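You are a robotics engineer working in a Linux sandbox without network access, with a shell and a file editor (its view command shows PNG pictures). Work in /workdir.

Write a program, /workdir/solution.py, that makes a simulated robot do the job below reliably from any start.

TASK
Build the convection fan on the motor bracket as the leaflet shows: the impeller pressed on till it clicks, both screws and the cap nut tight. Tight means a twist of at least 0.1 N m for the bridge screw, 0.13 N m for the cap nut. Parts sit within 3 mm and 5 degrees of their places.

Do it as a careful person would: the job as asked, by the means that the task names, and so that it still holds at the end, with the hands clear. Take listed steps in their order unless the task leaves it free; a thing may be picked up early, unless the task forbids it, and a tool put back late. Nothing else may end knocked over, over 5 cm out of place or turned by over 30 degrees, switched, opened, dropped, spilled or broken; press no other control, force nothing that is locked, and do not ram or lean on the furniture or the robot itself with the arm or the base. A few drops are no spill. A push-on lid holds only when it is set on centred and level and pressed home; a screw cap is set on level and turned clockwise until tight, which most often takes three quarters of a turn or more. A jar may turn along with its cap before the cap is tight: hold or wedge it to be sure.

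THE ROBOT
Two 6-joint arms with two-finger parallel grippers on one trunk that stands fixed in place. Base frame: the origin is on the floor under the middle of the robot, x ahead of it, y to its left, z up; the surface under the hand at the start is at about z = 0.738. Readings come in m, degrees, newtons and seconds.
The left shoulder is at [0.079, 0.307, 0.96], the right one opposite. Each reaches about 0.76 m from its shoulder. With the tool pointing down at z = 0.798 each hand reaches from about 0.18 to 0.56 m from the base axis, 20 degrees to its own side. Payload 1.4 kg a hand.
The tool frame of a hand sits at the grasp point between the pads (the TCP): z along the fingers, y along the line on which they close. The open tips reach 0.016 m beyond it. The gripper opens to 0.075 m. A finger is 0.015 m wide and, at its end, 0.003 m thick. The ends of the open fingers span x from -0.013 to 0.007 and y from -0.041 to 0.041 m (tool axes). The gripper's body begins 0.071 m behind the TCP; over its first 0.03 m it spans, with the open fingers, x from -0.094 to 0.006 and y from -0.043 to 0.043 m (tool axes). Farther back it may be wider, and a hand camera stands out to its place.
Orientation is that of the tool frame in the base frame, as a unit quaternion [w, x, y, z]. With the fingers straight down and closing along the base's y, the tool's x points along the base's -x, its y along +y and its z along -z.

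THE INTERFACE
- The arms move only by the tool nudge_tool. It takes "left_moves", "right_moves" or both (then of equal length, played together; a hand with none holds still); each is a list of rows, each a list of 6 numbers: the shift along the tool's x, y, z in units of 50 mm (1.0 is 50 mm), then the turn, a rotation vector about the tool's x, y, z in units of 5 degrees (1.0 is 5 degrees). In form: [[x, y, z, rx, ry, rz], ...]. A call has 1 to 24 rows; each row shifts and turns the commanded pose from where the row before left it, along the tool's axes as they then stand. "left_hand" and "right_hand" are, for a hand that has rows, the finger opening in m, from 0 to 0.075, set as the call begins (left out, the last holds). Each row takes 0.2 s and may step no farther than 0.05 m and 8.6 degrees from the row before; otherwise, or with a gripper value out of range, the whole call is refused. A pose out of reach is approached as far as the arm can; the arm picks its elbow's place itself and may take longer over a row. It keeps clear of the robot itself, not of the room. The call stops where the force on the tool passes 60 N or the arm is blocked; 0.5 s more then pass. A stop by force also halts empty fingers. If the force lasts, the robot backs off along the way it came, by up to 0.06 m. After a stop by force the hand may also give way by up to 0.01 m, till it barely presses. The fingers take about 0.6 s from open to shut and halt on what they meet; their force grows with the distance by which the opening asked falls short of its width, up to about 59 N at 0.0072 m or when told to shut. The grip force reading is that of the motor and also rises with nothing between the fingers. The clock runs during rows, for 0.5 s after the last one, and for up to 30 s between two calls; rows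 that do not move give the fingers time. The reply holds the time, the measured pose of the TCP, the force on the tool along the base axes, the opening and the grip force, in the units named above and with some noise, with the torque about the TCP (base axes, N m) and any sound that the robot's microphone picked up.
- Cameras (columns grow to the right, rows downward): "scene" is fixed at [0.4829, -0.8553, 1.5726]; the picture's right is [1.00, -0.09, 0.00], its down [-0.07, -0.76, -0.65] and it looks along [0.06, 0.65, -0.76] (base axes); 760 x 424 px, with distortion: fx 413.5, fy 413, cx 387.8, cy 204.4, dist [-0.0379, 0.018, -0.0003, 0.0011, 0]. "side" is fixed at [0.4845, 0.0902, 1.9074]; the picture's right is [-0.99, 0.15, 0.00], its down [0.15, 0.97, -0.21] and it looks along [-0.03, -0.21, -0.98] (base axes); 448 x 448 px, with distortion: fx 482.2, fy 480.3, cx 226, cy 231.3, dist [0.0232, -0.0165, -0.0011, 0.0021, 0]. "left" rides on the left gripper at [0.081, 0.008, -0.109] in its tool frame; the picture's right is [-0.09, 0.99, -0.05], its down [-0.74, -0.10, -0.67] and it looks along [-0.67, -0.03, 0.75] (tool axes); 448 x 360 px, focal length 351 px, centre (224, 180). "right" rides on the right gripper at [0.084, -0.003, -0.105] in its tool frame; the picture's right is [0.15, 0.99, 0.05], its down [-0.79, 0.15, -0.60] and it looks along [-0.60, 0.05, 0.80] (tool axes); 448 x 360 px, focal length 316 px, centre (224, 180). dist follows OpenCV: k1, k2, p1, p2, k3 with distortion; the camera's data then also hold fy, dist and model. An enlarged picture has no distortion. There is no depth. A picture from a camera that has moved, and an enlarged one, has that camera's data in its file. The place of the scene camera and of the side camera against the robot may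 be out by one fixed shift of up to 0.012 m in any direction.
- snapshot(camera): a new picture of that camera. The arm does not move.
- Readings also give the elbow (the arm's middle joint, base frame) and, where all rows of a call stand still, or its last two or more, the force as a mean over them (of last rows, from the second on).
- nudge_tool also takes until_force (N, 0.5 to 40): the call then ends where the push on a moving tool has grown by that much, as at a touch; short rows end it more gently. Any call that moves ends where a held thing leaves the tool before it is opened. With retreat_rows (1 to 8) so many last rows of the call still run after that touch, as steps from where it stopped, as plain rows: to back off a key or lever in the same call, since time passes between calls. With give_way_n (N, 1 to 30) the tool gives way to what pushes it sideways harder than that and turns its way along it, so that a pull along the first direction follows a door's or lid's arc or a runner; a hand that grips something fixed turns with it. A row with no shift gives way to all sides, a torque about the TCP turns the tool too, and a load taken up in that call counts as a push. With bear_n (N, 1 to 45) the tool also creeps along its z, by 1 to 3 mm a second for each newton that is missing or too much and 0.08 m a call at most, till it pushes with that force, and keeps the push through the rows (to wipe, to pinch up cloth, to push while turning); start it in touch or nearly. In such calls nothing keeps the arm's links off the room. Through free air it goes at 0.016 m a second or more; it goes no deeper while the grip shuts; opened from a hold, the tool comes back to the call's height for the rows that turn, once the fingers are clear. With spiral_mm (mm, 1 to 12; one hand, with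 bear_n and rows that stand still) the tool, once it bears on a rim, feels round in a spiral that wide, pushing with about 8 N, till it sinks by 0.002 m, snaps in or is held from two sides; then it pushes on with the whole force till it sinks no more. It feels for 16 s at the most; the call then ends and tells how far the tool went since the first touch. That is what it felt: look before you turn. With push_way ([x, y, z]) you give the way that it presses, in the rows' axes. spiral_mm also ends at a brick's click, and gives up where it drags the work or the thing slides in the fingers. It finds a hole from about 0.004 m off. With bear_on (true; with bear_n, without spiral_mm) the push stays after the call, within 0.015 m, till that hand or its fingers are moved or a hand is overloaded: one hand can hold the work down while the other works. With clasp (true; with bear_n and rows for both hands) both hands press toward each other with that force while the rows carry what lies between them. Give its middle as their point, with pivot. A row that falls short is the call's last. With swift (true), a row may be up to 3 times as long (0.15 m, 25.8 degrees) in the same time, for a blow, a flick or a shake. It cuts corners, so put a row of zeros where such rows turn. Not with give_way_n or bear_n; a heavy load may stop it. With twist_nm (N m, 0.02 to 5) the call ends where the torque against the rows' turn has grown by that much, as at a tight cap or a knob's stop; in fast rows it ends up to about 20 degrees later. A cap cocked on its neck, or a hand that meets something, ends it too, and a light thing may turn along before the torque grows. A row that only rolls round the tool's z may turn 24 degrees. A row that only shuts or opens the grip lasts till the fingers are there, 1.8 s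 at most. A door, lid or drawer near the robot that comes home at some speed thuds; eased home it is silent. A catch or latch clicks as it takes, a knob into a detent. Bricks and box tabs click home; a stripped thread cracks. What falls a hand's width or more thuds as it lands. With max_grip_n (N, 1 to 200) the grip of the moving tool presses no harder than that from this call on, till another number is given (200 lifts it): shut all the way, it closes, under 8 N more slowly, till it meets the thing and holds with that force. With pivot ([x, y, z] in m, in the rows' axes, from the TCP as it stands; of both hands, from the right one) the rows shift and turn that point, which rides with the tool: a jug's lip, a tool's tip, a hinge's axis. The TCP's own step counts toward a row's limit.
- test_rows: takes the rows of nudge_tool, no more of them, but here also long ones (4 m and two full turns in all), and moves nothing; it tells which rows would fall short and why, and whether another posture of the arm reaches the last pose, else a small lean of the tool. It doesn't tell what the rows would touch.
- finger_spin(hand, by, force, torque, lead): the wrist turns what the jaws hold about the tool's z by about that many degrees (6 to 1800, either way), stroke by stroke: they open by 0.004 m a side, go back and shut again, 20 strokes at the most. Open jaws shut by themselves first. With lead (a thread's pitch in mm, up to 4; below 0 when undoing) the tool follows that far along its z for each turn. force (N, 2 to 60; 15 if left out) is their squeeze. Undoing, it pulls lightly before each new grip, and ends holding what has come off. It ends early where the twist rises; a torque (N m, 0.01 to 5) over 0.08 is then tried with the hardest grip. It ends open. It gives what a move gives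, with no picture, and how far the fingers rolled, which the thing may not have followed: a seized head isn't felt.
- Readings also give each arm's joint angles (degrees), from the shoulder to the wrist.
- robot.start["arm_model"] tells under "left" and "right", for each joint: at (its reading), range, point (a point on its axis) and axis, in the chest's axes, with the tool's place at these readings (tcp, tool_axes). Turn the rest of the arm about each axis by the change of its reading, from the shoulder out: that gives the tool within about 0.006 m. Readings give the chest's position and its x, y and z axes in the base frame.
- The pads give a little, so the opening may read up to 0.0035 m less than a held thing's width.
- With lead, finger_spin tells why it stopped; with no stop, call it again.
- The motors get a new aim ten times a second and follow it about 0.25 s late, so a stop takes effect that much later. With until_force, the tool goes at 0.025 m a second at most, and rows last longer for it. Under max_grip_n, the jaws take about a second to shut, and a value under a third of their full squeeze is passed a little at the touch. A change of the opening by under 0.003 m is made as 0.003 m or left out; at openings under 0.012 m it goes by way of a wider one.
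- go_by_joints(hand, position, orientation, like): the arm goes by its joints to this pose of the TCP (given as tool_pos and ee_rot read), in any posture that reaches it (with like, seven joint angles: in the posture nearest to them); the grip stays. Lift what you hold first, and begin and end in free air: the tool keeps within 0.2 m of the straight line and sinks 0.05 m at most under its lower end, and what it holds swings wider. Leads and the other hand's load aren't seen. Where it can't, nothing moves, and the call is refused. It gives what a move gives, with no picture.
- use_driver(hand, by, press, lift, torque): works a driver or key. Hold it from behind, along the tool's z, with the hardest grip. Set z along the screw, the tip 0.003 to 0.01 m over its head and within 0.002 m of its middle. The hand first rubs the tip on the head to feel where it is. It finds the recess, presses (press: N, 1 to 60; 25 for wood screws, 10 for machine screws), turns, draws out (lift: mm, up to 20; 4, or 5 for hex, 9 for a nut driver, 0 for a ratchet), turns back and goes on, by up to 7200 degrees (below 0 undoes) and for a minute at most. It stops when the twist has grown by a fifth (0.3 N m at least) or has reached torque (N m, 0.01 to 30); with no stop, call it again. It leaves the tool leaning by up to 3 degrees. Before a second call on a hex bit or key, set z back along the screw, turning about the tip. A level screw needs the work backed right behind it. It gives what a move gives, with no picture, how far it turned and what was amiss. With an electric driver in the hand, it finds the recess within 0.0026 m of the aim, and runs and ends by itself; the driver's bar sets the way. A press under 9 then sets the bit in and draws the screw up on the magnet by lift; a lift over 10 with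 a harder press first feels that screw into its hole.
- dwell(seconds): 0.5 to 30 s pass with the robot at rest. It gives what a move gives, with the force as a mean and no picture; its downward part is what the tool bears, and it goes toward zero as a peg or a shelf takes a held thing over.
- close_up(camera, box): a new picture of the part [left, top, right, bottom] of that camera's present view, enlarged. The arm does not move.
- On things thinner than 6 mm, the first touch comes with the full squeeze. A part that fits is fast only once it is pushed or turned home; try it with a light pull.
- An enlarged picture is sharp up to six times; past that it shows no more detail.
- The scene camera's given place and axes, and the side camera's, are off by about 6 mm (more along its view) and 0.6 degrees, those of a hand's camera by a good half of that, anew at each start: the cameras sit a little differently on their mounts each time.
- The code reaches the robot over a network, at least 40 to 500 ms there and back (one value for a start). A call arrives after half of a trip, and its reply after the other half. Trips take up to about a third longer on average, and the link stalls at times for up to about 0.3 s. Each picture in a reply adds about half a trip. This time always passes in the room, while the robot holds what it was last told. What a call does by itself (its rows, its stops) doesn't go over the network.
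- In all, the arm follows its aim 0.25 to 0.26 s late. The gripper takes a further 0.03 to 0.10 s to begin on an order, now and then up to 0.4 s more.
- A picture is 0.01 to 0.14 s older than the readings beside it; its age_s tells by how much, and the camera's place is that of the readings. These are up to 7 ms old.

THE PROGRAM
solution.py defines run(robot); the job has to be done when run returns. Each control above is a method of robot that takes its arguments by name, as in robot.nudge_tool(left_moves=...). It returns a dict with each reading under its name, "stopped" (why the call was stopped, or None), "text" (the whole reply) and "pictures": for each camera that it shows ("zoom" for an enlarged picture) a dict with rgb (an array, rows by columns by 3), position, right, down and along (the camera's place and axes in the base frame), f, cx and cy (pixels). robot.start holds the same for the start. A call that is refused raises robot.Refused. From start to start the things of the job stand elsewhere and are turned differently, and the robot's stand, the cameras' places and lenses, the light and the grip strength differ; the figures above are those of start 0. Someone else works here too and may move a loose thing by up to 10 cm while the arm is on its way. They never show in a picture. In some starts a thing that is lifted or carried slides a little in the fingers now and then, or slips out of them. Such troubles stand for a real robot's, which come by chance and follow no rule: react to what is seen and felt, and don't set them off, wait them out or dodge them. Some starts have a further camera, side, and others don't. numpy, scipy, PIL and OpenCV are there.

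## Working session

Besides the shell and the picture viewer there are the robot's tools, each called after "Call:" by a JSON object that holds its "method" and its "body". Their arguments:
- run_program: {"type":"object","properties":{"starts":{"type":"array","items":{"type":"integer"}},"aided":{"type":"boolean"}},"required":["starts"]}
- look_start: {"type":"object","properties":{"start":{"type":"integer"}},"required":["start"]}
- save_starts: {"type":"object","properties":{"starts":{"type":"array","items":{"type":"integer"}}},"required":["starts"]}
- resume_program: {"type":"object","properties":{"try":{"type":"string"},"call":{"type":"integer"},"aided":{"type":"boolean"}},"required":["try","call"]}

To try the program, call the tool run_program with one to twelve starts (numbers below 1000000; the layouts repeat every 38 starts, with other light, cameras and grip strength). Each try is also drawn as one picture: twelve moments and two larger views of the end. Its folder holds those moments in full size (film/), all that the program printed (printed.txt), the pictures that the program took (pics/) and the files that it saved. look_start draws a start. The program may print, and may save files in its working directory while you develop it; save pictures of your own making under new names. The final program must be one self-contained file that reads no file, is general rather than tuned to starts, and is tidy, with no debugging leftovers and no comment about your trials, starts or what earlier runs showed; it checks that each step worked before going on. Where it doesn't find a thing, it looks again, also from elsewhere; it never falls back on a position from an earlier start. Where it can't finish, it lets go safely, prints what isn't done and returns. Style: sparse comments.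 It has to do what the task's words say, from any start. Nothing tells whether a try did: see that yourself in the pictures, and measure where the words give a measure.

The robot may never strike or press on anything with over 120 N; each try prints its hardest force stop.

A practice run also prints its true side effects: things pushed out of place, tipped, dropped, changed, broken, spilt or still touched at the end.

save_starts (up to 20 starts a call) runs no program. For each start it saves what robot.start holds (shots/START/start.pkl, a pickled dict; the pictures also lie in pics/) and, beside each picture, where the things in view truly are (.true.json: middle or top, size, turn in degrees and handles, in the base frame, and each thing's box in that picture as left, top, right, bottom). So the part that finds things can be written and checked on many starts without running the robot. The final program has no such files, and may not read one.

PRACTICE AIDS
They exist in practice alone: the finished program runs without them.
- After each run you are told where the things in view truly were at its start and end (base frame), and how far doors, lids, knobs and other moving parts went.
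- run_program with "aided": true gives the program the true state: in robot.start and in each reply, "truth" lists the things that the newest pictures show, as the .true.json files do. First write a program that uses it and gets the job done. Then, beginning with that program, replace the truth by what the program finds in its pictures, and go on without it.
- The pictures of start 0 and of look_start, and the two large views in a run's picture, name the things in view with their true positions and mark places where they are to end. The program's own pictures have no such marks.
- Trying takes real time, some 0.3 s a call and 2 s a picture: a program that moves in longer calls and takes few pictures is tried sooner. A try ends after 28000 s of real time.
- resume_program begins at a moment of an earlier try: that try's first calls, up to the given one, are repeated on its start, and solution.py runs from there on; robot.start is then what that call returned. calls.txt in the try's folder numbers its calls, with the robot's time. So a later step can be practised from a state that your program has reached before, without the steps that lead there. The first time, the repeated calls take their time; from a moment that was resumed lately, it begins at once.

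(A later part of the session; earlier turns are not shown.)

```bash
cd /workdir && cat src/j_skills.py
```

```text
# ---------------------------------------------------------------- handling

# For threaded parts: their height when tight, and the height of the fingertips that turn them.
THREADS = {'screw': (51.8 * MM, 64.6 * MM), 'nut': (116 * MM, 119 * MM)}
TURN = 2 * np.pi


class Lost(Trouble):
    """A thing is not where it was thought to be."""

    def __init__(self, thing):
        super().__init__(f'the {thing.kind} is not where it should be')
        self.thing = thing


class Seat:
    """Where a part belongs on the bracket, and the rim of the other part at which it is threaded on."""

    def __init__(self, kind, x, z, guide, rim, top):
        self.kind, self.guide, self.part, self.done, self.rounds, self.turned = kind, guide, None, False, 0, 0.0
        self.place, self.rim, self.top = np.array([x, 0, z]) * MM, np.array([x, 0, rim]) * MM, top * MM

    def target(self, site):
        turns = {'stator': TURNS[:1], 'bridge': TURNS[::12]}.get(self.kind, TURNS)
        return Target([site @ yawed(turn, self.place) for turn in turns], self.top + 0.015 - self.place[2],
                      {'screw': 60, 'rotor': 32, 'nut': 12, 'impeller': 10}.get(self.kind, 25) * DEG,
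                      {'screw': 3, 'nut': 0, 'impeller': 0, 'bridge': 0}.get(self.kind, 12) * MM)


def leaflet():
    on_shaft = ('rotor', 118.7, 126.7)
    return [*(Seat('long spacer', x, 7, 'bracket', 58, 58) for x in (-26, 26)),
            Seat('rotor', 0, 8, 'bracket', 18, 50), Seat('stator', 0, 23, 'bracket', 58, 126.7),
            *(Seat('short spacer', x, 43, 'bracket', 58, 58) for x in (-26, 26)),
            Seat('bush', 0, 43, *on_shaft), Seat('bridge', 0, 55, *on_shaft),
            *(Seat('screw', x, 57.5, 'bridge', 9, 64) for x in (-26, 26)),
            Seat('disc', 0, 73, *on_shaft), Seat('collar', 0, 85, *on_shaft), Seat('impeller', 0, 97, *on_shaft),
            Seat('washer', 0, 112, *on_shaft), Seat('nut', 0, 121, *on_shaft)]


class Hands(Bench):
    """Takes things, carries them and sets them down."""

    def travel(self, arm, T, opening=None):
        if not arm.partner.busy:
            self.park(arm.partner)
        arm.parked = False
        self.move(arm, T, opening)

    def move(self, arm, T, opening=None):
        goal = np.clip(arm.joints(T), LOWEST + DEG, HIGHEST - DEG)
        arm.follow(Space(self, arm).route(goal, max(arm.width, opening or 0)), opening)

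    def park(self, arm):
        if not arm.parked:
            self.move(arm, pose(arm.base + [0.2, -0.22 * arm.mirror, 0.04], hand_axes(-0.8 * arm.mirror, 10 * DEG)))
            arm.parked = True

    def withdraw(self, arm, least=0.03, margin=0.0):
        """Rises straight up until nothing stands between the fingers or in the held part, nor within a margin of them."""
        low = arm.held.points() if arm.held else apply(arm.pose(), [TIP])
        points = Space(self, arm).points
        near = cKDTree(low[:, :2]).query(points[:, :2])[0] < (5 * MM if arm.held else arm.width / 2) + margin
        height = max(least, points[near, 2].max(initial=0) + 0.015 - low[:, 2].min())
        goal = arm.pose()[2, 3] + min(height, 0.13)
        for tolerance in (MM, 7 * MM, 7 * MM):
            if goal - arm.pose()[2, 3] > tolerance:
                arm.rise(goal - arm.pose()[2, 3], (5 if arm.held else 8) * MM)
        arm.busy = False

    def look(self, arm, thing, doubt=None, turn=0):
        """Measures a thing, and its neighbours, with the arm's camera."""
        margin = 0 if doubt is None else 2.4 * doubt[0, 0] ** 0.5
        view = self.zoom(arm.side, thing.place(thing.middle), thing.size + 0.008 + margin)
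        found = self.measure(view, thing, doubt, 0.33 if thing.kind == 'screw' else 0.45, turn)
        if found:
            self.measure_others(view, thing.place(), thing.size + 0.02, thing)
        return found

    def peer(self, point):
        """Brings a free hand's camera close over a point, from a side that it has not looked from yet. Gives that arm."""
        options, arms = [], [arm for arm in self.arms if not (arm.held or arm.partner.held or arm.busy)]
        for arm, tilt, roll, lean, distance in itertools.product(
                arms, (-0.3, 0, 0.25, 0.5, 0.75), (-1.6, -0.8, 0, 0.8, 1.6), (-0.45, 0, 0.45), (0.13, 0.2)):
            axes = hand_axes(bearing(point - arm.base), tilt, lean) @ rot(UP * roll)
            T = pose(point, axes) @ pose([0.4 * (distance - 0.05), 0, -distance])
            eye = apply(T, arm.mount[:3, 3])
            cost = (0.3 * awkwardness(arm.joints(T)) + 2 * angle_between(eye - point, UP) ** 2 + 5 * distance + 0.5 * arm.parked
                    + sum(3 * np.exp(-(norm(eye - other) / 0.08) ** 2) for other in self.eyes[-4:]))
            options.append((cost, arm, T, eye))
        spaces = {arm: Space(self, arm) for arm in arms}
        free = (option for option in sorted(options, key=lambda option: option[0])
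                if option[0] < np.inf and spaces[option[1]].room(option[1].joints(option[2]), 0.075) > 0.02)
        for _, arm, T, eye in itertools.islice(free, 4):
            self.eyes.append(eye)
            with suppress(Blocked):
                self.travel(arm, T, 0.075)
                return arm
        return None

    def vantages(self, arm, point):
        """Arms to look at a point with: the given one where it stands, then from two more places."""
        return filter(None, itertools.chain([arm], map(self.peer, [point] * 2)))

    def examine(self, arm, thing):
        """Makes sure of a loose thing that may have shifted a little."""
        doubt = thing.doubt(deviations(6, 0, 0, 6), pivot=thing.middle)
        if not any(self.look(eye, thing, doubt, np.pi) for eye in self.vantages(arm, thing.place(thing.middle))):
            raise Lost(thing)

    def measure_others(self, view, point, radius, *done):
        near = [thing for thing in self.things if thing not in done and norm(thing.points() - point, axis=1).min() < radius]
        return [thing for thing in sorted(near, key=lambda thing: -thing.size) if self.measure(view, thing, least=0.5)]

    def pick(self, hold):
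        arm, thing = hold.arm, hold.thing

        def aim(distance):
            return pose(hold.back * distance) @ thing.pose() @ hold.grip
        say('PICK', thing.kind, thing.place() / MM, arm.side, 'tilt', hold.tilt / DEG, 'room', hold.room / MM, 'cost', hold.cost, hold.style, 'q', arm.joints(hold.tool) / DEG)
        space, wide = Space(self, arm), min(hold.width + 0.026, 0.075)
        distance = max((0.045, 0.065, 0.09, 0.12), key=lambda d: (
            slack(arm.joints(aim(d))) > 0, min(space.hand_room(aim(d), wide), 0.012) + 6 * MM * hold.in_sight(d)))
        hidden = not hold.in_sight(distance)
        if hidden:
            self.examine(None, thing)
        self.travel(arm, aim(distance), wide)
        seen = self.look(arm, thing, thing.doubt(deviations(6, 0, 0, 6), pivot=thing.middle), np.pi)
        if not (seen or hidden):
            self.failed.append(hold.tool)
            raise Lost(thing)
        planned, hold = hold, Hold(Space(self, arm, [thing]), thing, thing.pose(), hold.style, bearing(aim(0)[:3, 1]), hold.tilt)
        if hold.check() > planned.cost + 1.5 or norm(untwist(inv(planned.tool) @ hold.tool) / deviations(12, 12, 12, 12)) > 1:
            raise Trouble(f'the {thing.kind} has moved')
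        if space.hand_room(aim(distance), hold.opening) > 6 * MM:
            distance = min(distance, np.ptp(thing.points()[:, 2]) + 6 * MM)
        self.failed.append(hold.tool)
        arm.relax()
        arm.go(aim(distance), opening=hold.opening)
        if not self.look(arm, thing, thing.doubt(deviations(1.5 if seen else 3, 0.5, 0, 1))) and hold.in_sight(distance):
            raise Trouble(f'the {thing.kind} cannot be made out between the fingers')
        if hold.room < 5 * MM:
            arm.trim(PAD, apply(aim(distance), PAD), max(0.25 * hold.room, 0.5 * MM), tries=4)
        start = arm.pose()
        arm.follow(arm.line(start, pose(apply(aim(0), PAD) - apply(start, PAD)) @ start, 4 * MM))
        arm.trim(PAD, apply(aim(0), PAD), 1.2 * MM, tries=3)
        say('pick miss', (arm.pose() - aim(0))[:3] @ [*PAD, 1] / MM)
        arm.grip(0, 4)
        say('width', arm.width / MM, arm.reply[arm.side + '_grasp_force'], tr(thing.kind))
        if not -4 * MM < arm.width - hold.width < 3 * MM:
            arm.grip(hold.opening)
            raise Trouble(f'the grip on the {thing.kind} missed')
        self.failed.clear()
        self.attach(hold)
        self.withdraw(arm)

    def attach(self, hold):
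        """The jaws have centred and squared the thing."""
        arm, thing = hold.arm, hold.thing
        T = inv(arm.pose()) @ thing.pose()
        spot, across = apply(T, hold.spot), np.array([0, 1.0, 0])
        axis, axes = hold.style.axis, T[:3, :3] @ rot(UP * hold.style.turn)
        width = across - axes[:, 2] * axes[1, 2] if axis is None else axes[:, axis] * np.sign(axes[1, axis])
        thing.fix(arm, arm.pose() @ pose(spot * [1, 0, 1], swing(width, across)) @ pose(-spot) @ T)
        thing.loosen(thing.doubt(np.array([1 * MM, 0.4 * MM, 0.8 * MM, 0.5 * DEG, DEG, 0.5 * DEG]), arm.pose()[:3, :3], hold.spot))
        arm.held, arm.hold = thing, hold
        arm.drag.carry(thing.weight)

    def check_held(self, arm, view):
        thing, errors = arm.held, np.array([3 * MM, 0.2 * MM, 3 * MM, 0.3 * DEG, 6 * DEG, 0.3 * DEG])
        before, slip = thing.local(), thing.doubt(errors, arm.pose()[:3, :3], arm.hold.spot)
        if thing.kind in ('disc', 'impeller', 'bracket'):
            slip += thing.doubt(deviations(0, 0, 0, 4), pivot=arm.hold.spot)
        thing.loosen(slip / 2500)
        least, turn = 0.33 if thing.kind in ('screw', 'bracket') else 0.4, np.pi * (thing.kind == 'impeller')
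        if not arm.holding() or not any(self.measure(view, thing, slip * k, least, turn) for k in (1, 6)):
            raise Lost(thing)
        if angle_between(before[:3, 2], thing.local()[:3, 2]) > 6 * DEG or norm((before - thing.local())[:3, 3]) > 6 * MM:
            raise Trouble(f'the {thing.kind} has slid in the fingers')

    def release(self, arm):
        thing = arm.held
        thing.weight = max(arm.drag.x[arm.drag.weight][0], 0)
        arm.drag.carry(0)
        arm.send(arm.rows_to(arm.command(arm.q, push=1)) + [STILL])
        space, floor = Space(self, arm), tips(arm.pose(), arm.width) + 2 * MM
        thing.fix(self.top, thing.pose())
        arm.held, wide = None, min(arm.hold.width + 0.022, 0.075)
        arm.grip(arm.hold.width + RELEASE)
        if thing.kind != 'bracket' and min(space.hand_room(arm.pose(), wide - less, floor) for less in (0, 8 * MM)) > 5 * MM:
            arm.grip(wide, 0)
        self.withdraw(arm)

    def set_down(self, arm, T):
        thing = arm.held

        def over(height):
            return pose(UP * height) @ T @ inv(thing.local())
        say('SET DOWN', thing.kind, T[:3, 3] / MM, T[2, 2], 'q', arm.joints(over(0)) / DEG)
        self.travel(arm, over(0.025))
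        if not arm.hold.blind:
            self.check_held(arm, self.zoom(arm.side, thing.place(thing.middle), thing.size + 0.012))
        arm.relax()
        gap = max(0, self.level() - tips(over(0), arm.width))
        arm.go(over(gap + 6 * MM), 5 * MM)
        for depth in (2 * MM, 5 * MM, 8 * MM):
            arm.go(over(gap - depth), 2 * MM, free=False)
            say('lower', (thing.place() - T[:3, 3]) / MM, arm.reply[arm.side + '_contact_force'], tr(thing.kind))
            if thing.place()[2] - T[2, 3] > gap - depth + 2 * MM:
                break
        self.release(arm)
        thing.fix(self.top, pose((thing.place() - T[:3, 3]) * [1, 1, 0]) @ T)
        thing.loosen(thing.doubt(deviations(2, 0.1, 0.1, 3), pivot=thing.middle))
        self.examine(arm, thing)


class Fitter(Hands):
    """Threads parts on to the fan, presses them home and turns them tight."""

    def __init__(self, robot):
        super().__init__(robot)
        self.mounted = {}

    def inspect(self, arm, rim, cameras=()):
        """Measures the held part and what stands round the rim that it is to meet. Tells whether any of that was seen."""
        thing, seen = arm.held, []
        middle = thing.place(thing.middle * [1, 1, min(1, 0.02 / thing.middle[2])])
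        centre, radius = (middle + rim) / 2, norm(middle - rim) / 2 + min(thing.size, 0.06) + 4 * MM
        for camera in (arm.side, *cameras):
            view = self.zoom(camera, centre, radius)
            if camera == arm.side:
                self.check_held(arm, view)
            else:
                self.measure(view, thing, least=0.55)
            seen += self.measure_others(view, rim, radius + 0.03, thing)
        return bool(seen)

    def wiggle(self, arm, T, size):
        """Leans lightly downward and shakes the held part to and fro about the tool pose T."""
        q, rows = arm.joints(T), []
        down, keyed = arm.downward(PAD)[0], arm.held.kind in KEYED
        for k, (a, b) in enumerate([(1, 0), (0, 1), (1, 1), (1, -1)]):
            for side in (1, -1):
                way = np.array([0, 1, 0, a * side, b * side, keyed * side * (-1) ** (k // 2)])
                shift = way * [0, 0, 0, size / 0.24, size / 0.2, size / 0.3] + down * (2 + k) * MM
                rows += arm.rows_to(arm.command(q + shift, way)) + [STILL]
        arm.send(rows + arm.rows_to(arm.command(q)))

    def touch(self, arm, guide, spot, over):
        """Learns the held part's height by setting it down on a spot of the guide."""
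        thing = arm.held
        arm.go(over(guide.place(spot), 5 * MM), 5 * MM)
        for depth in (2 * MM, 5 * MM, 8 * MM):
            arm.go(over(guide.place(spot), -depth), 2 * MM, free=False)
            say('touch', (thing.place() - guide.place(spot)) / MM, arm.reply[arm.side + '_contact_force'])
            if arm.reply[arm.side + '_contact_force'][2] > 2.2:
                self.belief.learn(lambda: (thing.place() - guide.place(spot))[2:], thing.slots() + guide.slots(),
                                  np.eye(1) / (0.3 * MM) ** 2)
                break
        arm.rise(4 * MM, 2 * MM)

    def centre(self, arm, point, over, tolerance):
        yaw = bearing(over(point, 0)[:3, 1]) if arm.held.kind in KEYED else None
        arm.trim(arm.held.local()[:3, 3], point, tolerance, yaw, False)

    def thread(self, arm, seat, over):
        """Brings the held part over the seat's rim, and feels it on."""
        thing, guide, space = arm.held, self.mounted[seat.guide], Space(self, arm)

        def rim():
            return guide.place(seat.rim)

        def depth():
            return (rim() - thing.place())[2]
        heights = self.mounted['bracket'].place()[2] + seat.top - rim()[2] + np.array([0.015, 0.04, 0.06, 0.08])
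        self.travel(arm, max((over(rim(), height) for height in heights), key=lambda T: (
            slack(arm.joints(T)) > 0, min(space.hand_room(T, arm.width), 9 * MM))))
        if not (self.inspect(arm, rim()) or self.inspect(arm, rim(), self.fixed) or arm.hold.tries > 1):
            raise Trouble('the fan is not in sight')
        arm.relax()
        if thing.kind == 'screw':
            self.touch(arm, guide, seat.rim * [1.27, 1, 1], over)
        for attempt in range(6):
            down, way = arm.downward(thing.local()[:3, 3])
            arm.follow(arm.line(over(rim(), -depth()), over(rim() - way * 4 * MM, 0), 4 * MM))
            if attempt % 2 == 0:
                self.inspect(arm, rim(), self.fixed if attempt == 2 else ())
            offset = rot(UP * 2.4 * attempt)[0] * 0.45 * MM * np.sqrt(attempt)
            self.centre(arm, rim() + offset, over, 0.3 * MM if seat.guide == 'bracket' else 0.5 * MM)
            way = 4.5 * MM - depth()
            arm.follow([arm.q + down * way * share for share in (0.25, 0.5, 0.75, 1)], free=False)
            say('peck', thing.kind, attempt, (thing.place() - rim()) / MM, arm.reply[arm.side + '_contact_force'], rel(thing))
            if depth() < 2.2 * MM:
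                if norm((thing.place() - rim())[:2]) > 4.5 * MM:
                    break
                self.wiggle(arm, arm.pose(), 5 * MM)
                say('wiggled', (thing.place() - rim()) / MM, rel(thing))
            if depth() > 2.2 * MM:
                return
        raise Trouble(f'the {thing.kind} does not go on')

    def slide(self, arm, seat, over, short):
        """Lowers a threaded part to its seat, or `short` of it, and works it past snags. Gives the height left."""
        thing, snags = arm.held, 0
        near = (2 if thing.kind in (*KEYED, *THREADS, 'rotor') else 5) * MM

        def home():
            return self.mounted['bracket'].place(seat.place)

        def height():
            return (thing.place() - home())[2]
        while snags < 5 and height() > short + 1.2 * MM:
            wanted = max(height() - (0.016 if height() + seat.place[2] > 0.09 else 0.01), short or -3 * MM)
            arm.follow(arm.line(over(home(), height()), over(home(), wanted), 4 * MM), free=False)
            stuck = height()
            if stuck > max(wanted + 3 * MM, near):
                say('stuck', wanted / MM, (thing.place() - home()) / MM, arm.reply[arm.side + '_contact_force'], rel(thing))
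                arm.follow([arm.joints(over(home(), stuck + 1.5 * MM))], free=False)
                if thing.kind == 'bridge' and stuck < 6 * MM:
                    self.inspect(arm, home())
                    self.centre(arm, home() + UP * stuck, over, 0.8 * MM)
                self.wiggle(arm, over(home(), stuck), 9 * MM)
                snags += 1
            elif wanted <= short:
                break
        say('slid', short / MM, (thing.place() - home()) / MM, arm.reply[arm.side + '_contact_force'], rel(thing))
        return height()

    def press(self, arm, seat, over):
        """Pushes the held part on, harder and harder, till it clicks."""
        home, arm.heard = self.mounted['bracket'].place(seat.place), ''
        for push in range(8, 63, 6):
            arm.send(arm.rows_to(arm.command(arm.joints(over(home, (arm.held.place() - home)[2])), push=push)) + [STILL])
            say('press', push, (arm.held.place() - home) / MM, arm.reply[arm.side + '_contact_force'], rel(arm.held))
            if 'click' in arm.heard or 'snap' in arm.heard:
                return True
        return False

    def mount(self, arm, seat, goal, short):
        thing, bracket = arm.held, self.mounted['bracket']
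        goal = inv(bracket.pose()) @ goal

        def over(point, height):
            return pose(point + UP * height, (bracket.pose() @ goal)[:3, :3]) @ inv(thing.local())
        say('MOUNT', thing.kind, arm.side, 'short', short / MM, 'q', arm.joints(over(bracket.place(seat.place), 0)) / DEG)
        self.thread(arm, seat, over)
        left = self.slide(arm, seat, over, short)
        if left > min(short + 2.5 * MM, 4.5 * MM) if thing.kind in THREADS else left > seat.top - seat.place[2] - 4 * MM:
            raise Trouble(f'the {thing.kind} does not go in far enough')
        clicked = thing.kind != 'impeller' or self.press(arm, seat, over)
        self.release(arm)
        self.assume(thing, seat.place, 0 if thing.kind in KEYED else yaw_of(goal), 2)
        if seat.guide == 'rotor' or thing.kind == 'stator':
            self.mounted['rotor'].loosen(self.mounted['rotor'].doubt(deviations(0.05, 0, 0.5, 0)))
        seen = self.seated(arm, thing, seat.place[2] + (3 * MM if clicked else MM), 10)
        say('seated', seen, thing.local()[:3, 3] / MM, thing.local()[:2, 2] / DEG, rel(thing))
        if not seen:
            raise Trouble(f'the {thing.kind} is not home')
        self.assume(thing, seat.place, 0 if thing.kind in KEYED else yaw_of(thing.local()), 0.7)
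        self.mounted[thing.kind], seat.part = thing, thing

    def assume(self, thing, place, yaw, height_error):
        bracket = self.mounted['bracket']
        thing.fix(bracket, bracket.pose() @ yawed(yaw, place))
        across, tilt = (0.2, 1.5) if thing.kind == 'rotor' else (0.5, 0.5)
        thing.loosen(thing.doubt(deviations(across, height_error, tilt, 0.7)))

    def seated(self, arm, thing, limit, height_error):
        """Whether a part on the fan is seen to lie no higher than the limit."""
        doubt, high = thing.doubt(deviations(0.3, height_error, 1, 2)), 0
        for eye in self.vantages(arm, thing.place(thing.middle)):
            self.review(eye.side)
            if self.look(eye, thing, doubt, np.pi * (thing.kind in ('disc', 'impeller'))):
                high += 1
                if thing.local()[2, 3] < limit or high > 1:
                    break
        if not high:
            say('unseen', rel(thing))
            raise Lost(thing)
        return thing.local()[2, 3] < limit

    def review(self, camera, shift=3):
        """Measures the whole fan anew, in case it has shifted on the bench by some millimetres."""
        bracket = self.mounted['bracket']
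        view = self.zoom(camera, bracket.place(UP * 0.04), 0.074 + 2 * shift * MM)
        seen = self.measure(view, bracket, bracket.doubt(deviations(shift, 0, 0, 3)), 0.5, 1.5 * (shift - 3) * DEG)
        for impeller in [thing for thing in self.things if thing.kind == 'impeller' and thing.parent is bracket and not seen]:
            bracket.loosen(bracket.doubt(deviations(shift / 2, 0, 0, 1)))  # the impeller hides the rest
            seen = self.measure(view, impeller, impeller.doubt(deviations(0.3, 0.5, 0.3, 4)), 0.5, np.pi)
        self.measure_others(view, bracket.place(), 0.13, bracket)
        return seen

    def sector(self, arm, space, tool, axis, width):
        """The longest run of clockwise turns about a vertical axis through which the hand can take this pose."""
        def free(turn):
            T = yawed(turn, axis) @ pose(-axis) @ tool
            q = arm.joints(T)
            return slack(q) > 2 * DEG and min(space.hand_room(T, width, apply(T, TIP)[2] + 4 * MM), space.link_room(q)) > 3 * MM
        turns = arm.joints(tool)[5] - np.arange(-112, 113, 8) * DEG
        return max((list(run) for good, run in itertools.groupby(turns, free) if good), key=len, default=[])

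    def regrip(self, arm, route, opening):
        """Opens the fingers and turns back. Gives the twist that the joints' friction shows in the reading."""
        arm.grip(opening, 1)
        arm.follow([q for q in route[:0:-1] if q[5] < arm.q[5]] + route[:1], rest=0, free=False)
        return -arm.torque

    def stroke(self, arm, seat, route, **stop):
        """Grips and turns along the route. Tells whether it got to the end."""
        start = arm.q[5]
        ended = arm.follow([arm.q] + route, 0, 0, False, **stop)
        seat.turned += arm.q[5] - start
        say('stroke', ended, round((arm.q[5] - start) / DEG), round(seat.turned / TURN, 2), apply(inv(self.mounted['bracket'].pose()) @ arm.pose(), TIP) / MM, round(arm.width / MM, 1), arm.torque, rel(seat.part), tr('rotor')[:1] and tr('rotor')[0][1], tr('bracket'))
        if arm.width < (GRIPS[seat.kind][0].width - 5) * MM:
            raise Trouble('the fingers find nothing to turn')
        return ended

    def drive_screw(self, arm, seat, route, opening):
        """Turns until the twist is ample, or has lasted so long that the fingers must be slipping."""
        idle, strained, lift, last = [0.04] * 4, 0, 0, max(6.8 * TURN, seat.turned + 1.5 * TURN)
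        for count in range(80):
            if count % 4 == 0:
                arm.relax()
            idle.append(self.regrip(arm, route(lift), opening))
            before = seat.turned
            if self.stroke(arm, seat, route(lift)):
                torque = arm.torque - np.mean(idle)
                if torque > 0.17 and strained and seat.turned > 4.5 * TURN or torque > 0.3:
                    return True
                strained = max(strained + (seat.turned - before) * np.sign(torque - 0.055), 0) * (seat.turned > 4 * TURN)
                lift -= 0.5 * (apply(inv(self.mounted['bracket'].pose()) @ arm.pose(), TIP)[2] - THREADS['screw'][1])
                lift = np.clip(lift, -2 * MM, 2 * MM)
            if strained > TURN or seat.turned > last:
                break
        return strained > 0.4 * TURN

    def drive_nut(self, arm, seat, route, opening):
        """Turns until the twist stops the hand, and then tries in small steps whether the nut stands an ample twist."""
        last, idle, firm = max(8 * TURN, seat.turned + 1.5 * TURN), [0.04] * 4, 0
        for count in range(50):
            if count % 4 == 0:
                arm.relax()
            idle.append(self.regrip(arm, route(0), opening))
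            if not self.stroke(arm, seat, route(0), twist_nm=0.14):
                stops = route(0)
                stops = stops[max(len(stops) // 2 - 3, 0):][:7]
                self.regrip(arm, stops, opening)
                self.stroke(arm, seat, stops[:1])
                torques = []
                for q in [q for pair in zip(stops, stops[1:]) for q in np.linspace(*pair, 3)[1:]]:
                    arm.follow([q], free=False)
                    torques.append(arm.torque - np.mean(idle))
                    say('prove', torques[-1], rel(seat.part), tr('rotor')[:1] and tr('rotor')[0][1], tr('impeller'))
                    if torques[-1] > 0.21:
                        return True
                firm += np.mean(torques[-4:]) > 0.12
            if firm > 1 or seat.turned > last:
                break
        return firm > 0

    def tighten(self, seat, arms):
        """Turns a screw or the nut tight with the fingers, stroke by stroke."""
        thing, bracket, (tight, level) = seat.part, self.mounted['bracket'], THREADS[seat.kind]
        opening = (GRIPS[thing.kind][0].width + 9) * MM

        def at(turn, lift=0.0):
            return pose(bracket.place([seat.place[0], 0, level + lift]), hand_axes(turn)) @ pose(-TIP)
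        turns, arm = max(((self.sector(arm, Space(self, arm, (thing,)), at(0), thing.place(), opening), arm)
                          for arm in arms), key=lambda pair: len(pair[0]) - 2 * pair[1].parked)
        if len(turns) < 4:
            raise Trouble(f'there is no room to turn the {thing.kind}')
        say('TIGHTEN', arm.side, turns[0] / DEG, turns[-1] / DEG)
        middle = turns[len(turns) // 2]
        self.travel(arm, at(middle, 0.027), opening)
        self.review(arm.side)
        if not self.look(arm, thing, thing.doubt(deviations(0.3, 3, 1, 0))) and seat.rounds:
            self.seated(None, thing, np.inf, 3)
            self.travel(arm, at(middle, 0.027), opening)
        seat.rounds += 1
        arm.go(at(middle), 4 * MM)
        drive = self.drive_nut if seat.kind == 'nut' else self.drive_screw
        felt = drive(arm, seat, lambda lift: [arm.joints(at(turn, lift)) for turn in turns], opening)
        arm.grip(opening, 1)
        arm.rise(0.027, 5 * MM)
        self.assume(thing, [seat.place[0], 0, tight], 0, 1.5)
        down = self.seated(arm, thing, tight + 2.5 * MM, 4)
        say('tight', down, felt, thing.local()[:3, 3] / MM, rel(thing))
        if not (down and felt or seat.rounds > 1 and (down or felt)):
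            raise Trouble(f'the {thing.kind} is not tight yet')
        if not felt:
            print(f'The {thing.kind} is down, but the fingers slip on it before the full twist is felt.')

    def wedge(self, arm):
        """Puts shut fingertips between two vanes of the impeller, so that the rotor cannot turn along."""
        impeller = self.mounted['impeller']
        space, toward = Space(self, arm, (impeller,)), bearing(arm.base - impeller.place())

        def at(gap, tilt, roll, lift=0.0):
            gap += wrap(yaw_of(impeller.pose()) + np.pi / 8 - gap, np.pi / 4)
            axes = hand_axes(np.pi + (gap + toward) / 2, tilt) @ rot(UP * roll)
            return pose(impeller.place() + rot(UP * gap) @ [0.049, 0, 0.01 + lift], axes) @ pose(-TIP)

        def cost(way):
            return 2 * (way[0] - toward) ** 2 + 9 * (way[1] - 65 * DEG) ** 2 + (way[2] > 0) + sum(
                awkwardness(q) + tightness(space.room(q, 0), 0.02) for q in (arm.joints(at(*way, h)) for h in (0, 0.05)))
        first = toward + wrap(yaw_of(impeller.pose()) + np.pi / 8 - toward, np.pi / 4)
        way = min(itertools.product(first + np.arange(-1, 2) * np.pi / 4, np.array([48, 55, 65, 75]) * DEG,
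                                    np.array([-90, 90]) * DEG), key=cost)
        say('WEDGE', np.array(way) / DEG, toward / DEG, cost(way))
        self.travel(arm, at(*way, 0.05), 0.003)
        arm.relax()
        for lift in (0.022, 0):
            if not any(self.look(arm, impeller, impeller.doubt(deviations(off, off, 0.3, 4)), np.pi) for off in (0.5, 3)):
                raise Trouble('the impeller cannot be made out')
            arm.go(at(*way, lift), 5 * MM)
        arm.busy = True
```

```bash
cd /workdir && cat src/l_job.py; cat dev/debug.py; cat dev/full.py
```

```text
# ---------------------------------------------------------------- the job

PLATE = np.array([0.08, 0.055])
DETOUR = {'rotor': 3.5, 'impeller': 2.5}


class Builder(Finder):
    """Goes through the leaflet, and finds a way on when a step goes wrong."""

    def __init__(self, robot):
        super().__init__(robot)
        self.seats, self.site, self.builder, self.touched = leaflet(), None, None, False
        self.bad_sites, self.prepared, self.sought = [], set(), set()

    def loose(self, kind=None):
        seated = [seat.part for seat in self.seats]
        return [thing for thing in self.things
                if thing not in seated and thing.kind not in ('bracket', 'rest') and kind in (None, thing.kind)]

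    def carrier(self):
        return next((arm for arm in self.arms if arm.held), None)

    def outlook(self, thing):
        """A plan for a part as the fan will stand when its turn comes."""
        turn = max(k for k, seat in enumerate(self.seats) if seat.kind == thing.kind)
        earlier = [('bracket', np.zeros(3))] + [(seat.kind, seat.place) for seat in self.seats[:turn] if seat.kind != thing.kind]
        gone = [other for other in self.things if other.kind in dict(earlier)]
        return Plan(self, thing, self.seats[turn].target(self.site), gone,
                    [apply(self.site, SKINS[kind] + place) for kind, place in earlier])

    def shift(self, thing, later, limit=np.inf, depth=0):
        """Moves a part to a handier place, or first what is in its way. Tells whether anything was moved."""
        plan = Plan(self, thing, None)
        holds = plan.some_holds()
        if limit > 7 and (not holds or holds[0].cost > 5) and self.unblock(thing, depth):
            return True
        cost, hold, T = plan.halfway(holds, later, self.builder, limit)
        say('halfway', thing.kind, len(holds), cost, limit)
        if hold:
            self.pick(hold)
            self.set_down(hold.arm, T)
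        return hold is not None

    def unblock(self, thing, depth=0):
        """Moves one of the parts away that leave the fingers no room at this one."""
        tree = cKDTree(thing.points())
        gaps = {other: tree.query(other.points())[0].min() for other in self.loose() if other is not thing}
        near = [other for other in sorted(gaps, key=gaps.get)[:4] if gaps[other] < 0.15 and depth < 2]
        for group in itertools.chain(*(itertools.combinations(near, n) for n in (1, 2))):
            holds = Plan(self, thing, None, group).some_holds()
            if holds and holds[0].cost < 4.5 and any(self.shift(other, self.outlook(other), depth=depth + 1) for other in group):
                return True
        return False

    def put_aside(self, arm):
        thing, hold = arm.held, arm.hold
        plan = Plan(self, thing, None)
        hold.grip, hold.space, hold.cost = inv(thing.local()), plan.spaces[arm], 0
        T = self.site if thing.kind == 'bracket' else plan.halfway([hold], self.outlook(thing), self.builder)[2]
        if T is None:
            raise Trouble(f'there is no place to set the {thing.kind} down')
        self.set_down(arm, T)

    def sites(self, bracket):
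        """Poses for the bracket at which one arm can build the fan and the other can help, the best first."""
        parts = [(thing, thing.points()[::1 + len(thing.skin) // 60, :2]) for thing in self.loose()]
        fixed = np.vstack([self.clutter] + [rest.points() for rest in self.known('rest')])
        low, tall = (cKDTree(np.vstack([fixed[fixed[:, 2] > self.level() + z, :2], [9, 9]])) for z in (0, 0.11))
        plate = np.array(list(itertools.product(*(np.linspace(-half, half, 9) for half in PLATE), [0])))

        def cost(T, arm, moved):
            place, floor = T[:2, 3], apply(T, plate)[:, :2]
            helper = norm(place - arm.partner.base[:2])
            total = ((max(abs(norm(place - arm.base[:2]) - 0.38) - 0.025, 0) / 0.014) ** 2 + (max(helper - 0.42, 0) / 0.13) ** 2
                     + (wrap(yaw_of(T) - bearing(place - arm.base[:2]) - np.pi / 2, np.pi) / (18 * DEG)) ** 2
                     + 150 * max(0.17 - tall.query(place)[0], 0) + 100 * max(helper - 0.66, 0))
            if total > 9 or moved and (low.query(floor)[0].min() < 0.014 or self.inland(floor).min() < 6 * MM):
                return np.inf
            for thing, points in parts:
                total += 0.5 * DETOUR.get(thing.kind, 2) * (
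                    (moved and (abs((points - place) @ T[:2, :2]) - PLATE).max(1).min() < 0.012)
                    or 0.5 * (helper > 0.44 and norm(points[0] - arm.base[:2]) > 0.6))
            return total + moved * (1.5 + 2 * norm(place - bracket.place()[:2]))
        options = [(bracket.pose(), arm, False) for arm in self.arms]
        for arm, radius, inward, askew in itertools.product(
                self.arms, np.arange(0.33, 0.44, 0.01), np.arange(0, 66, 1.5) * DEG, np.arange(-30, 31, 10) * DEG):
            heading = inward * arm.mirror
            place = (arm.base + rot(UP * heading)[:, 0] * radius)[:2]
            options.append((yawed(heading + np.pi / 2 + askew, [*place, self.level()]), arm, True))
        costs = [cost(*option) for option in options]
        for k in np.argsort(costs):
            if costs[k] < np.inf and all(norm(options[k][0][:2, 3] - bad) > 0.025 for bad in self.bad_sites * options[k][2]):
                say('site', costs[k], costs[:2], options[k][0][:2, 3], yaw_of(options[k][0]) / DEG, options[k][1].side, options[k][2])
                yield options[k]

    def place_bracket(self):
        """One move toward having the bracket where the arms can work on it. Tells when it is there."""
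        if self.carrier():
            return self.put_aside(self.carrier())
        if not self.known('bracket') and not self.search('bracket'):
            raise Trouble('the bracket is not to be found')
        bracket = self.mounted['bracket'] = self.known('bracket')[0]
        for self.site, self.builder, moved in itertools.islice(self.sites(bracket), 12):
            if not moved:
                self.examine(None, bracket)
                return True
            gaps = {thing: (abs(apply(inv(self.site), thing.points())[:, :2]) - PLATE).max(1).min() for thing in self.loose()}
            crowd = [thing for thing in gaps if gaps[thing] < 7 * MM]
            target = Target([self.site, self.site @ yawed(np.pi)])
            hold = Plan(self, bracket, target, crowd).direct(bracket.pose(), 9)[1]
            if hold and not crowd:
                self.site = target.best(hold.space, hold.grip, hold.width)[1]
                self.pick(hold)
                return self.set_down(hold.arm, self.site)
            if hold and any(self.shift(thing, self.outlook(thing)) for thing in crowd):
                return False
            if not Plan(self, bracket, None).some_holds() and self.unblock(bracket):
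                return False
            self.bad_sites.append(self.site[:2, 3])
        raise Trouble('the bracket cannot be brought within reach')

    def prepare(self):
        """Moves one part that the growing fan would put out of reach. Tells when there is none."""
        if self.carrier():
            return self.put_aside(self.carrier())
        for thing in [thing for thing in self.loose() if thing not in self.prepared]:
            later = self.outlook(thing)
            if later.direct(thing.pose(), 4)[1] is None:
                costs = [min([hold.cost for hold in plan.some_holds()], default=HOPELESS) for plan in (Plan(self, thing, None), later)]
                say('prepare', thing.kind, costs)
                if costs[1] > costs[0] + 1.5 and self.shift(thing, later):
                    return False
            self.prepared.add(thing)
        return True

    def fill(self, seat):
        """One move toward having the part in its seat. Tells when it is there."""
        arm, self.site = self.carrier(), self.mounted['bracket'].pose()
        self.touched = bool(arm or seat.part)
        if arm:
            _, goal, short = seat.target(self.site).best(Space(self, arm), inv(arm.held.local()), arm.hold.width, 2)
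            arm.hold.tries += 1
            if arm.held.kind != seat.kind or goal is None or arm.hold.blind or arm.hold.tries > 3:
                return self.put_aside(arm)
            self.mount(arm, seat, goal, short)
        elif not seat.part:
            if not self.loose(seat.kind) and not self.search(seat.kind):
                raise Trouble(f'the {seat.kind} is not to be found')
            plans = [Plan(self, thing, seat.target(self.site)) for thing in self.loose(seat.kind)]
            plans = [plan for plan in plans if plan.thing.parent is not self.top] or plans
            options = sorted(((*plan.direct(plan.thing.pose(), HOPELESS), plan) for plan in plans), key=lambda option: option[0])
            cost, hold, _ = options[0]
            say('PLAN', seat.kind, cost)
            if not any(cost > 3 and self.shift(plan.thing, plan, cost - DETOUR.get(seat.kind, 2)) for _, _, plan in options):
                if hold is None:
                    raise Trouble(f'the {seat.kind} cannot be taken where it lies')
                self.pick(hold)
        elif seat.kind == 'nut':
            self.wedge(self.builder.partner)
            self.tighten(seat, [self.builder])
            self.park(self.builder)
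            self.withdraw(self.builder.partner, 0.05)
            seat.done = True
        elif seat.kind == 'screw':
            self.tighten(seat, self.arms)
            seat.done = True
        else:
            seat.done = True
        return seat.done

    def lose(self, thing):
        self.last_seen[thing.kind] = thing.place(thing.middle)
        self.things.remove(thing)
        self.sought.discard(thing.kind)
        for seat in self.seats:
            if seat.part is thing:
                seat.part, seat.rounds, seat.turned = None, 0, 0.0

    def recover(self, trouble):
        """Takes stock after a trouble: what has left the fingers or its place has to be found anew."""
        lost, begun = getattr(trouble, 'thing', None), self.seats[0].part is not None
        for arm in self.arms:
            self.belief.fade(arm.offset, 1, np.eye(6) * (0.15 * DEG) ** 2)
            if arm.held:
                arm.read(self.robot.dwell(seconds=1.0))
            if arm.holding() and arm.held is lost:
                arm.hold.blind, lost = True, None
            elif arm.held and not arm.holding():
                lost, arm.held = arm.held, None
                arm.drag.carry(0)
        if lost in self.things and not (begun and lost.kind == 'bracket'):
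            self.lose(lost)
        for arm in sorted(self.arms, key=lambda arm: arm.busy):
            if not arm.parked:
                arm.relax()
                self.withdraw(arm, 0.05 * arm.busy, 0.03 * self.touched)
                if arm.partner.busy:
                    self.park(arm)
        if self.touched and not self.regain() and not self.carrier():
            raise Trouble('the fan cannot be made out')

    def gather(self):
        """Searches once for each part that has gone missing, so that the hands know what lies where."""
        for kind in [kind for kind in self.missing() if kind not in self.sought]:
            self.sought.add(kind)
            while self.missing()[kind] and self.search(kind, kind not in self.last_seen):
                pass

    def persist(self, move, *arguments):
        """Repeats a move until it tells that its goal is reached."""
        troubles, pending = [], None
        for _ in range(30):
            try:
                CHECKPOINT(self, pending)
                if pending:
                    self.recover(pending)
                    pending = None
                if not self.carrier() and move != self.finish:
                    self.gather()
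                if move(*arguments):
                    return
            except (Trouble, self.robot.Refused) as trouble:
                say('TROUBLE', trouble, tr(getattr(getattr(trouble, 'thing', None), 'kind', None)))
                pending = trouble
                troubles.append(str(trouble))
                if troubles.count(str(trouble)) > 3:
                    raise
        raise Trouble('too many moves were in vain')

    def build(self):
        if self.shore is None:
            self.survey()
        if not self.seats[0].part:
            self.persist(self.place_bracket)
            self.persist(self.prepare)
        for seat in self.seats:
            if not seat.done:
                self.persist(self.fill, seat)

    def finish(self):
        """Sets down what is still held and takes the hands away."""
        if self.carrier():
            return self.put_aside(self.carrier())
        for arm in sorted(self.arms, key=lambda arm: arm.busy):
            self.park(arm)
        return True


def run(robot):
    builder = Builder(robot)
    try:
        builder.build()
    except (Trouble, robot.Refused) as trouble:
        print(f'Stopped: {trouble}. Not done:', ', '.join(seat.kind for seat in builder.seats if not seat.done))
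    try:
        builder.persist(builder.finish)
    except (Trouble, robot.Refused) as trouble:
        print(f'The hands could not be taken clear: {trouble}')

# ======== development harness ========
import pickle as _pk, time as _time, traceback as _tb
np.set_printoptions(suppress=True, precision=2, linewidth=200)
_OUT = None; _N = [0]; _PICS = []; _CALLS = []; TRUTH = {}; _FITS = []; SAVE_FITS = True; KEEP = True
NAMES = {'motor bracket': 'bracket', 'motor rotor': 'rotor', 'motor stator': 'stator', 'thrust bush': 'bush', 'bearing bridge': 'bridge', 'cooling disc': 'disc', 'shaft collar': 'collar', 'fiber washer': 'washer', 'bridge screw': 'screw', 'fan impeller': 'impeller', 'cap nut': 'nut', 'long spacer': 'long spacer', 'short spacer': 'short spacer'}
def say(*a):
    print(f'#{_N[0]}', *a, file=_OUT, flush=True)
_STD = ('tool_pos', 'ee_rot', 'contact_force', 'mean force', 'wrist_torque', 'grip_width', 'grasp_force', 'joint angles', 'elbow', 'chest', 'joints allow', 'times; it', 'taken', 'stops so far')
class Spy:
    def __init__(s, robot): s.r = robot; s.start = robot.start; s.Refused = robot.Refused
    def __getattr__(s, name):
        f = getattr(s.r, name)
        def call(**kw):
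            _N[0] += 1
            r = f(**kw)
            ex = [l for l in r['text'].split('\n') if not l.startswith('t:') and not any(k in l.split(':')[0] for k in _STD)]
            if ex or r['stopped']: say('  REPLY', name, r['stopped'], ex)
            if 'truth' in r: TRUTH['now'] = r['truth']
            _CALLS.append((_N[0], name, kw, {k: v for k, v in r.items() if k != 'pictures'}))
            return r
        return call
def draw(view, items, sc=1, im=None):
    if im is None: im = cv2.resize(np.ascontiguousarray(view.rgb[..., ::-1]), None, fx=sc, fy=sc, interpolation=cv2.INTER_CUBIC)
    for shapes, T, col, hid in items:
        P = outline(shapes, T, 4 * T[2, 3] / view.f)[0]; P = apply(T, P)
        if hid: P = P[~hid(P)]
        for x, y in view.pixels(P).clip(-9, 3000): cv2.circle(im, (int(round((x + .5) * sc - .5)), int(round((y + .5) * sc - .5))), sc // 2, col, -1)
    return im
_shoot = Bench.shoot
def shoot(self, camera, box=None):
    v = _shoot(self, camera, box); v.n = _N[0]; v.cam = camera
    if KEEP: _PICS.append(dict(n=v.n, cam=camera, png=cv2.imencode('.jpg', v.rgb, [1, 97])[1], f=v.f, cx=v.centre[0] + .5, cy=v.centre[1] + .5, C=v.frame.pose(), level=self.level(), arms=[(a.q.copy(), a.width, a.pose(), a.mount, a.camera.local(), a.play.copy(), a.held and a.held.kind) for a in self.arms], truth=TRUTH.get('now'), things=[(t.kind, t.pose()) for t in self.things]))
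    return v
Bench.shoot = shoot
_match = match
def match(view, shapes, guesses, hidden):
    fit = _match(view, shapes, guesses, hidden); expected = guesses[len(guesses) // 2][0]
    name = next((n for n, s in DRAWINGS.items() if s is shapes or shapes[0] in s), 'other')
    if hasattr(view, 'n') and SAVE_FITS:
        C = view.frame.pose()
        if fit:
            say(f'   fit {view.cam} {name} score {fit.score:.2f} n {fit.count} share {fit.share:.2f} strain {fit.strain:.1f} d', C[:3, :3] @ (fit.T[:3, 3] - expected[:3, 3]) / MM, (C @ expected)[:3, :3] @ untwist(inv(expected) @ fit.T)[3:] / DEG)
            _FITS.append(dict(n=view.n, name=name, T=fit.T, info=fit.info, pull=fit.pull, score=fit.score, strain=fit.strain))
        else: say(f'   fit {view.cam} {name} none')
        view.im = draw(view, [(shapes, fit.T, (0, 0, 255) if fit.good(.45) else (255, 0, 255), hidden)] if fit else [(shapes, expected, (255, 255, 0), hidden)], im=getattr(view, 'im', None)); view.k = getattr(view, 'k', 0) + 1
        if fit: cv2.putText(view.im, f'{name} {fit.score:.2f} {fit.strain:.0f}', (3, 15 + 13 * view.k), 0, .4, (0, 255, 255), 1)
        cv2.imwrite(f'f{view.n:04d}.jpg', view.im, [1, 90])
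    return fit
def true_pose(t, level):
    k = NAMES[t['name']]; c = np.array(t['centre']); T = yawed(t['yaw'] * DEG, [c[0], c[1], level + (0.012 if k == 'washer' else 0)])
    if k == 'stator': T = T @ pose([-0.016, 0, 0])
    if k == 'screw': T = T @ yawed(np.pi / 2) @ pose([-.0078, 0, 0]) @ LYING['screw']
    return T
def run(robot):
    global _OUT
    _OUT = open('log.txt', 'w'); t0 = _time.time()
    if 'truth' in robot.start: TRUTH['now'] = robot.start['truth']
    try: main(Spy(robot))
    except Exception: say(_tb.format_exc()); print('EXC', _tb.format_exc()[-300:])
    finally:
        say('real', _time.time() - t0, 'cpu', _time.process_time(), 'MB', __import__('resource').getrusage(0).ru_maxrss // 1024)
        _pk.dump((_CALLS, _FITS), open('log.pkl', 'wb'))
        for k in range(0, len(_PICS), 60): _pk.dump(_PICS[k:k + 60], open(f'pics{k // 60}.pkl', 'wb'))

def from_truth(B, robot):
    TR = [t for t in robot.start['truth'] if t['name'] in NAMES]
    level = np.mean([t['centre'][2] - t['size'][2] / 2 for t in TR if NAMES[t['name']] not in ('washer', 'screw')])
    B.top.T = pose(UP * level); B.belief.fade(B.top.own, .1, 0)
    for t in TR: B.add(NAMES[t['name']], true_pose(t, level), deviations(1.5, 0, 0, 1 if NAMES[t['name']] != 'screw' else 3))
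    edge = min(t['centre'][0] for t in TR) - .03
    B.edge = edge
    B.mounted['bracket'] = next(t for t in B.things if t.kind == 'bracket')
def calibrate(B):
    for A in B.arms: A.relax()
    for A in B.arms:
        br = min((t for t in B.things if t.kind in ('bracket', 'stator')), key=lambda t: norm(t.place() - A.base) + .1 * (t.kind == 'stator'))
        P = br.place() + UP * .01; far = max(0, norm((P - A.base)[:2]) - .42) * 150
        for w, (h, yaw, tilt) in zip((.075, .04, .075), [(.18, 0, 10), (.13, -30, 30), (.16, 60, 10)]):
            for extra in range(0, 40, 5):
                Rr = hand_axes(bearing(P - A.base), (tilt + extra) * DEG) @ rot(UP * yaw * DEG); T = pose(P - Rr @ np.array([-.5 * (h - .05), 0, h]), Rr)
                if slack(A.joints(T)) > 0 and Space(B, A).room(A.joints(T), w) > .02:
                    B.travel(A, T, w); v = B.shoot(A.side); B.measure_fingers(A, v); B.measure(v, br); break

class _P(_pk.Pickler):
    def persistent_id(s, o):
        if isinstance(o, Spy): return 'robot'
        if isinstance(o, type) and globals().get(o.__name__) is o and o.__module__ == Spy.__module__: return 'c:' + o.__name__
        if isinstance(o, Space): return 'none'
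        if isinstance(o, np.ndarray):
            for k, v in SKINS.items():
                if v is o: return 's:' + k
        if isinstance(o, list):
            for k, v in DRAWINGS.items():
                if v is o: return 'd:' + k
def save_state(obj):
    with open(f'state{_N[0]}.pkl', 'wb') as f: _P(f).dump(obj)
    say('CHECKPOINT')
def load_state(run, n, robot):
    class U(_pk.Unpickler):
        def persistent_load(s, p): return robot if p == 'robot' else None if p == 'none' else SKINS[p[2:]] if p[0] == 's' else globals()[p[2:]] if p[0] == 'c' else DRAWINGS[p[2:]]
    _N[0] = n
    return U(open(f'/workdir/runs/{run}/state{n}.pkl', 'rb')).load()
def DBG(*a): pass
def tr(kind):
    return [(np.round(np.array(t['centre']) * 1000).astype(int).tolist(), t['yaw'], t['tilt']) for t in TRUTH.get('now', []) if NAMES.get(t['name']) == kind]
CZ = {'rotor': 59.4, 'long spacer': 8, 'stator': 14.5, 'short spacer': 6, 'bush': 5.25, 'bridge': 4.5, 'screw': 8.2, 'disc': 6, 'collar': 6, 'impeller': 9, 'washer': 2, 'nut': 8}
def rel(thing):
    "true place of the thing's origin in the bracket's frame (if upright), its yaw and tilt"
    b = tr('bracket'); t = tr(thing.kind)
    if b: TRUTH['b'] = b
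    b = TRUTH.get('b')
    if not b or not t: return 'T?'
    c, yaw, tilt = min(t, key=lambda e: norm(np.array(e[0]) * MM - thing.place(thing.middle)))
    p = rot(-UP * b[0][1] * DEG) @ (np.array(c) - b[0][0]) + [-16 * (thing.kind == 'stator'), 0, 29 - CZ.get(thing.kind, 29)]
    return f'T({p[0]:.0f},{p[1]:.0f},{p[2]:.0f} y{yaw:.0f} t{tilt})'
LIMIT = 1e9
def CHECKPOINT(B, pending):
    if _time.time() - _T0 > LIMIT: raise SystemError('time limit')
    if not pending and _N[0] > TRUTH.get('saved', -9) + 3: save_state(B); TRUTH['saved'] = _N[0]
_T0 = _time.time()

def audit(B, robot):
    for cam in B.fixed:
        T = robot.snapshot(camera=cam).get('truth', [])
        b = next((t for t in T if t['name'] == 'motor bracket'), None)
        if b: say('AUDIT', '; '.join(f"{NAMES[t['name']][:7]} {','.join('%.0f' % v for v in rot(-UP * b['yaw'] * DEG) @ (np.array(t['centre']) - b['centre']) / MM + [-16 * ('stator' in t['name']), 0, 29 - CZ[NAMES[t['name']]]])} t{t['tilt']}" for t in T if t['name'] in NAMES and t is not b)); break
_scan = Finder.scan
def scan(self, *a):
    if _time.time() - _T0 > LIMIT: raise SystemError('time limit')
    return _scan(self, *a)
Finder.scan = scan
LIMIT = 6600
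def main(robot):
    global KEEP
    KEEP = False
    B = Builder(robot)
    try: B.build(); say('DONE')
    except (Trouble, robot.Refused) as e: say('GAVE UP', e, _tb.format_exc()); print('GAVE UP', e)
    B.persist(B.finish)
    audit(B, robot)
```

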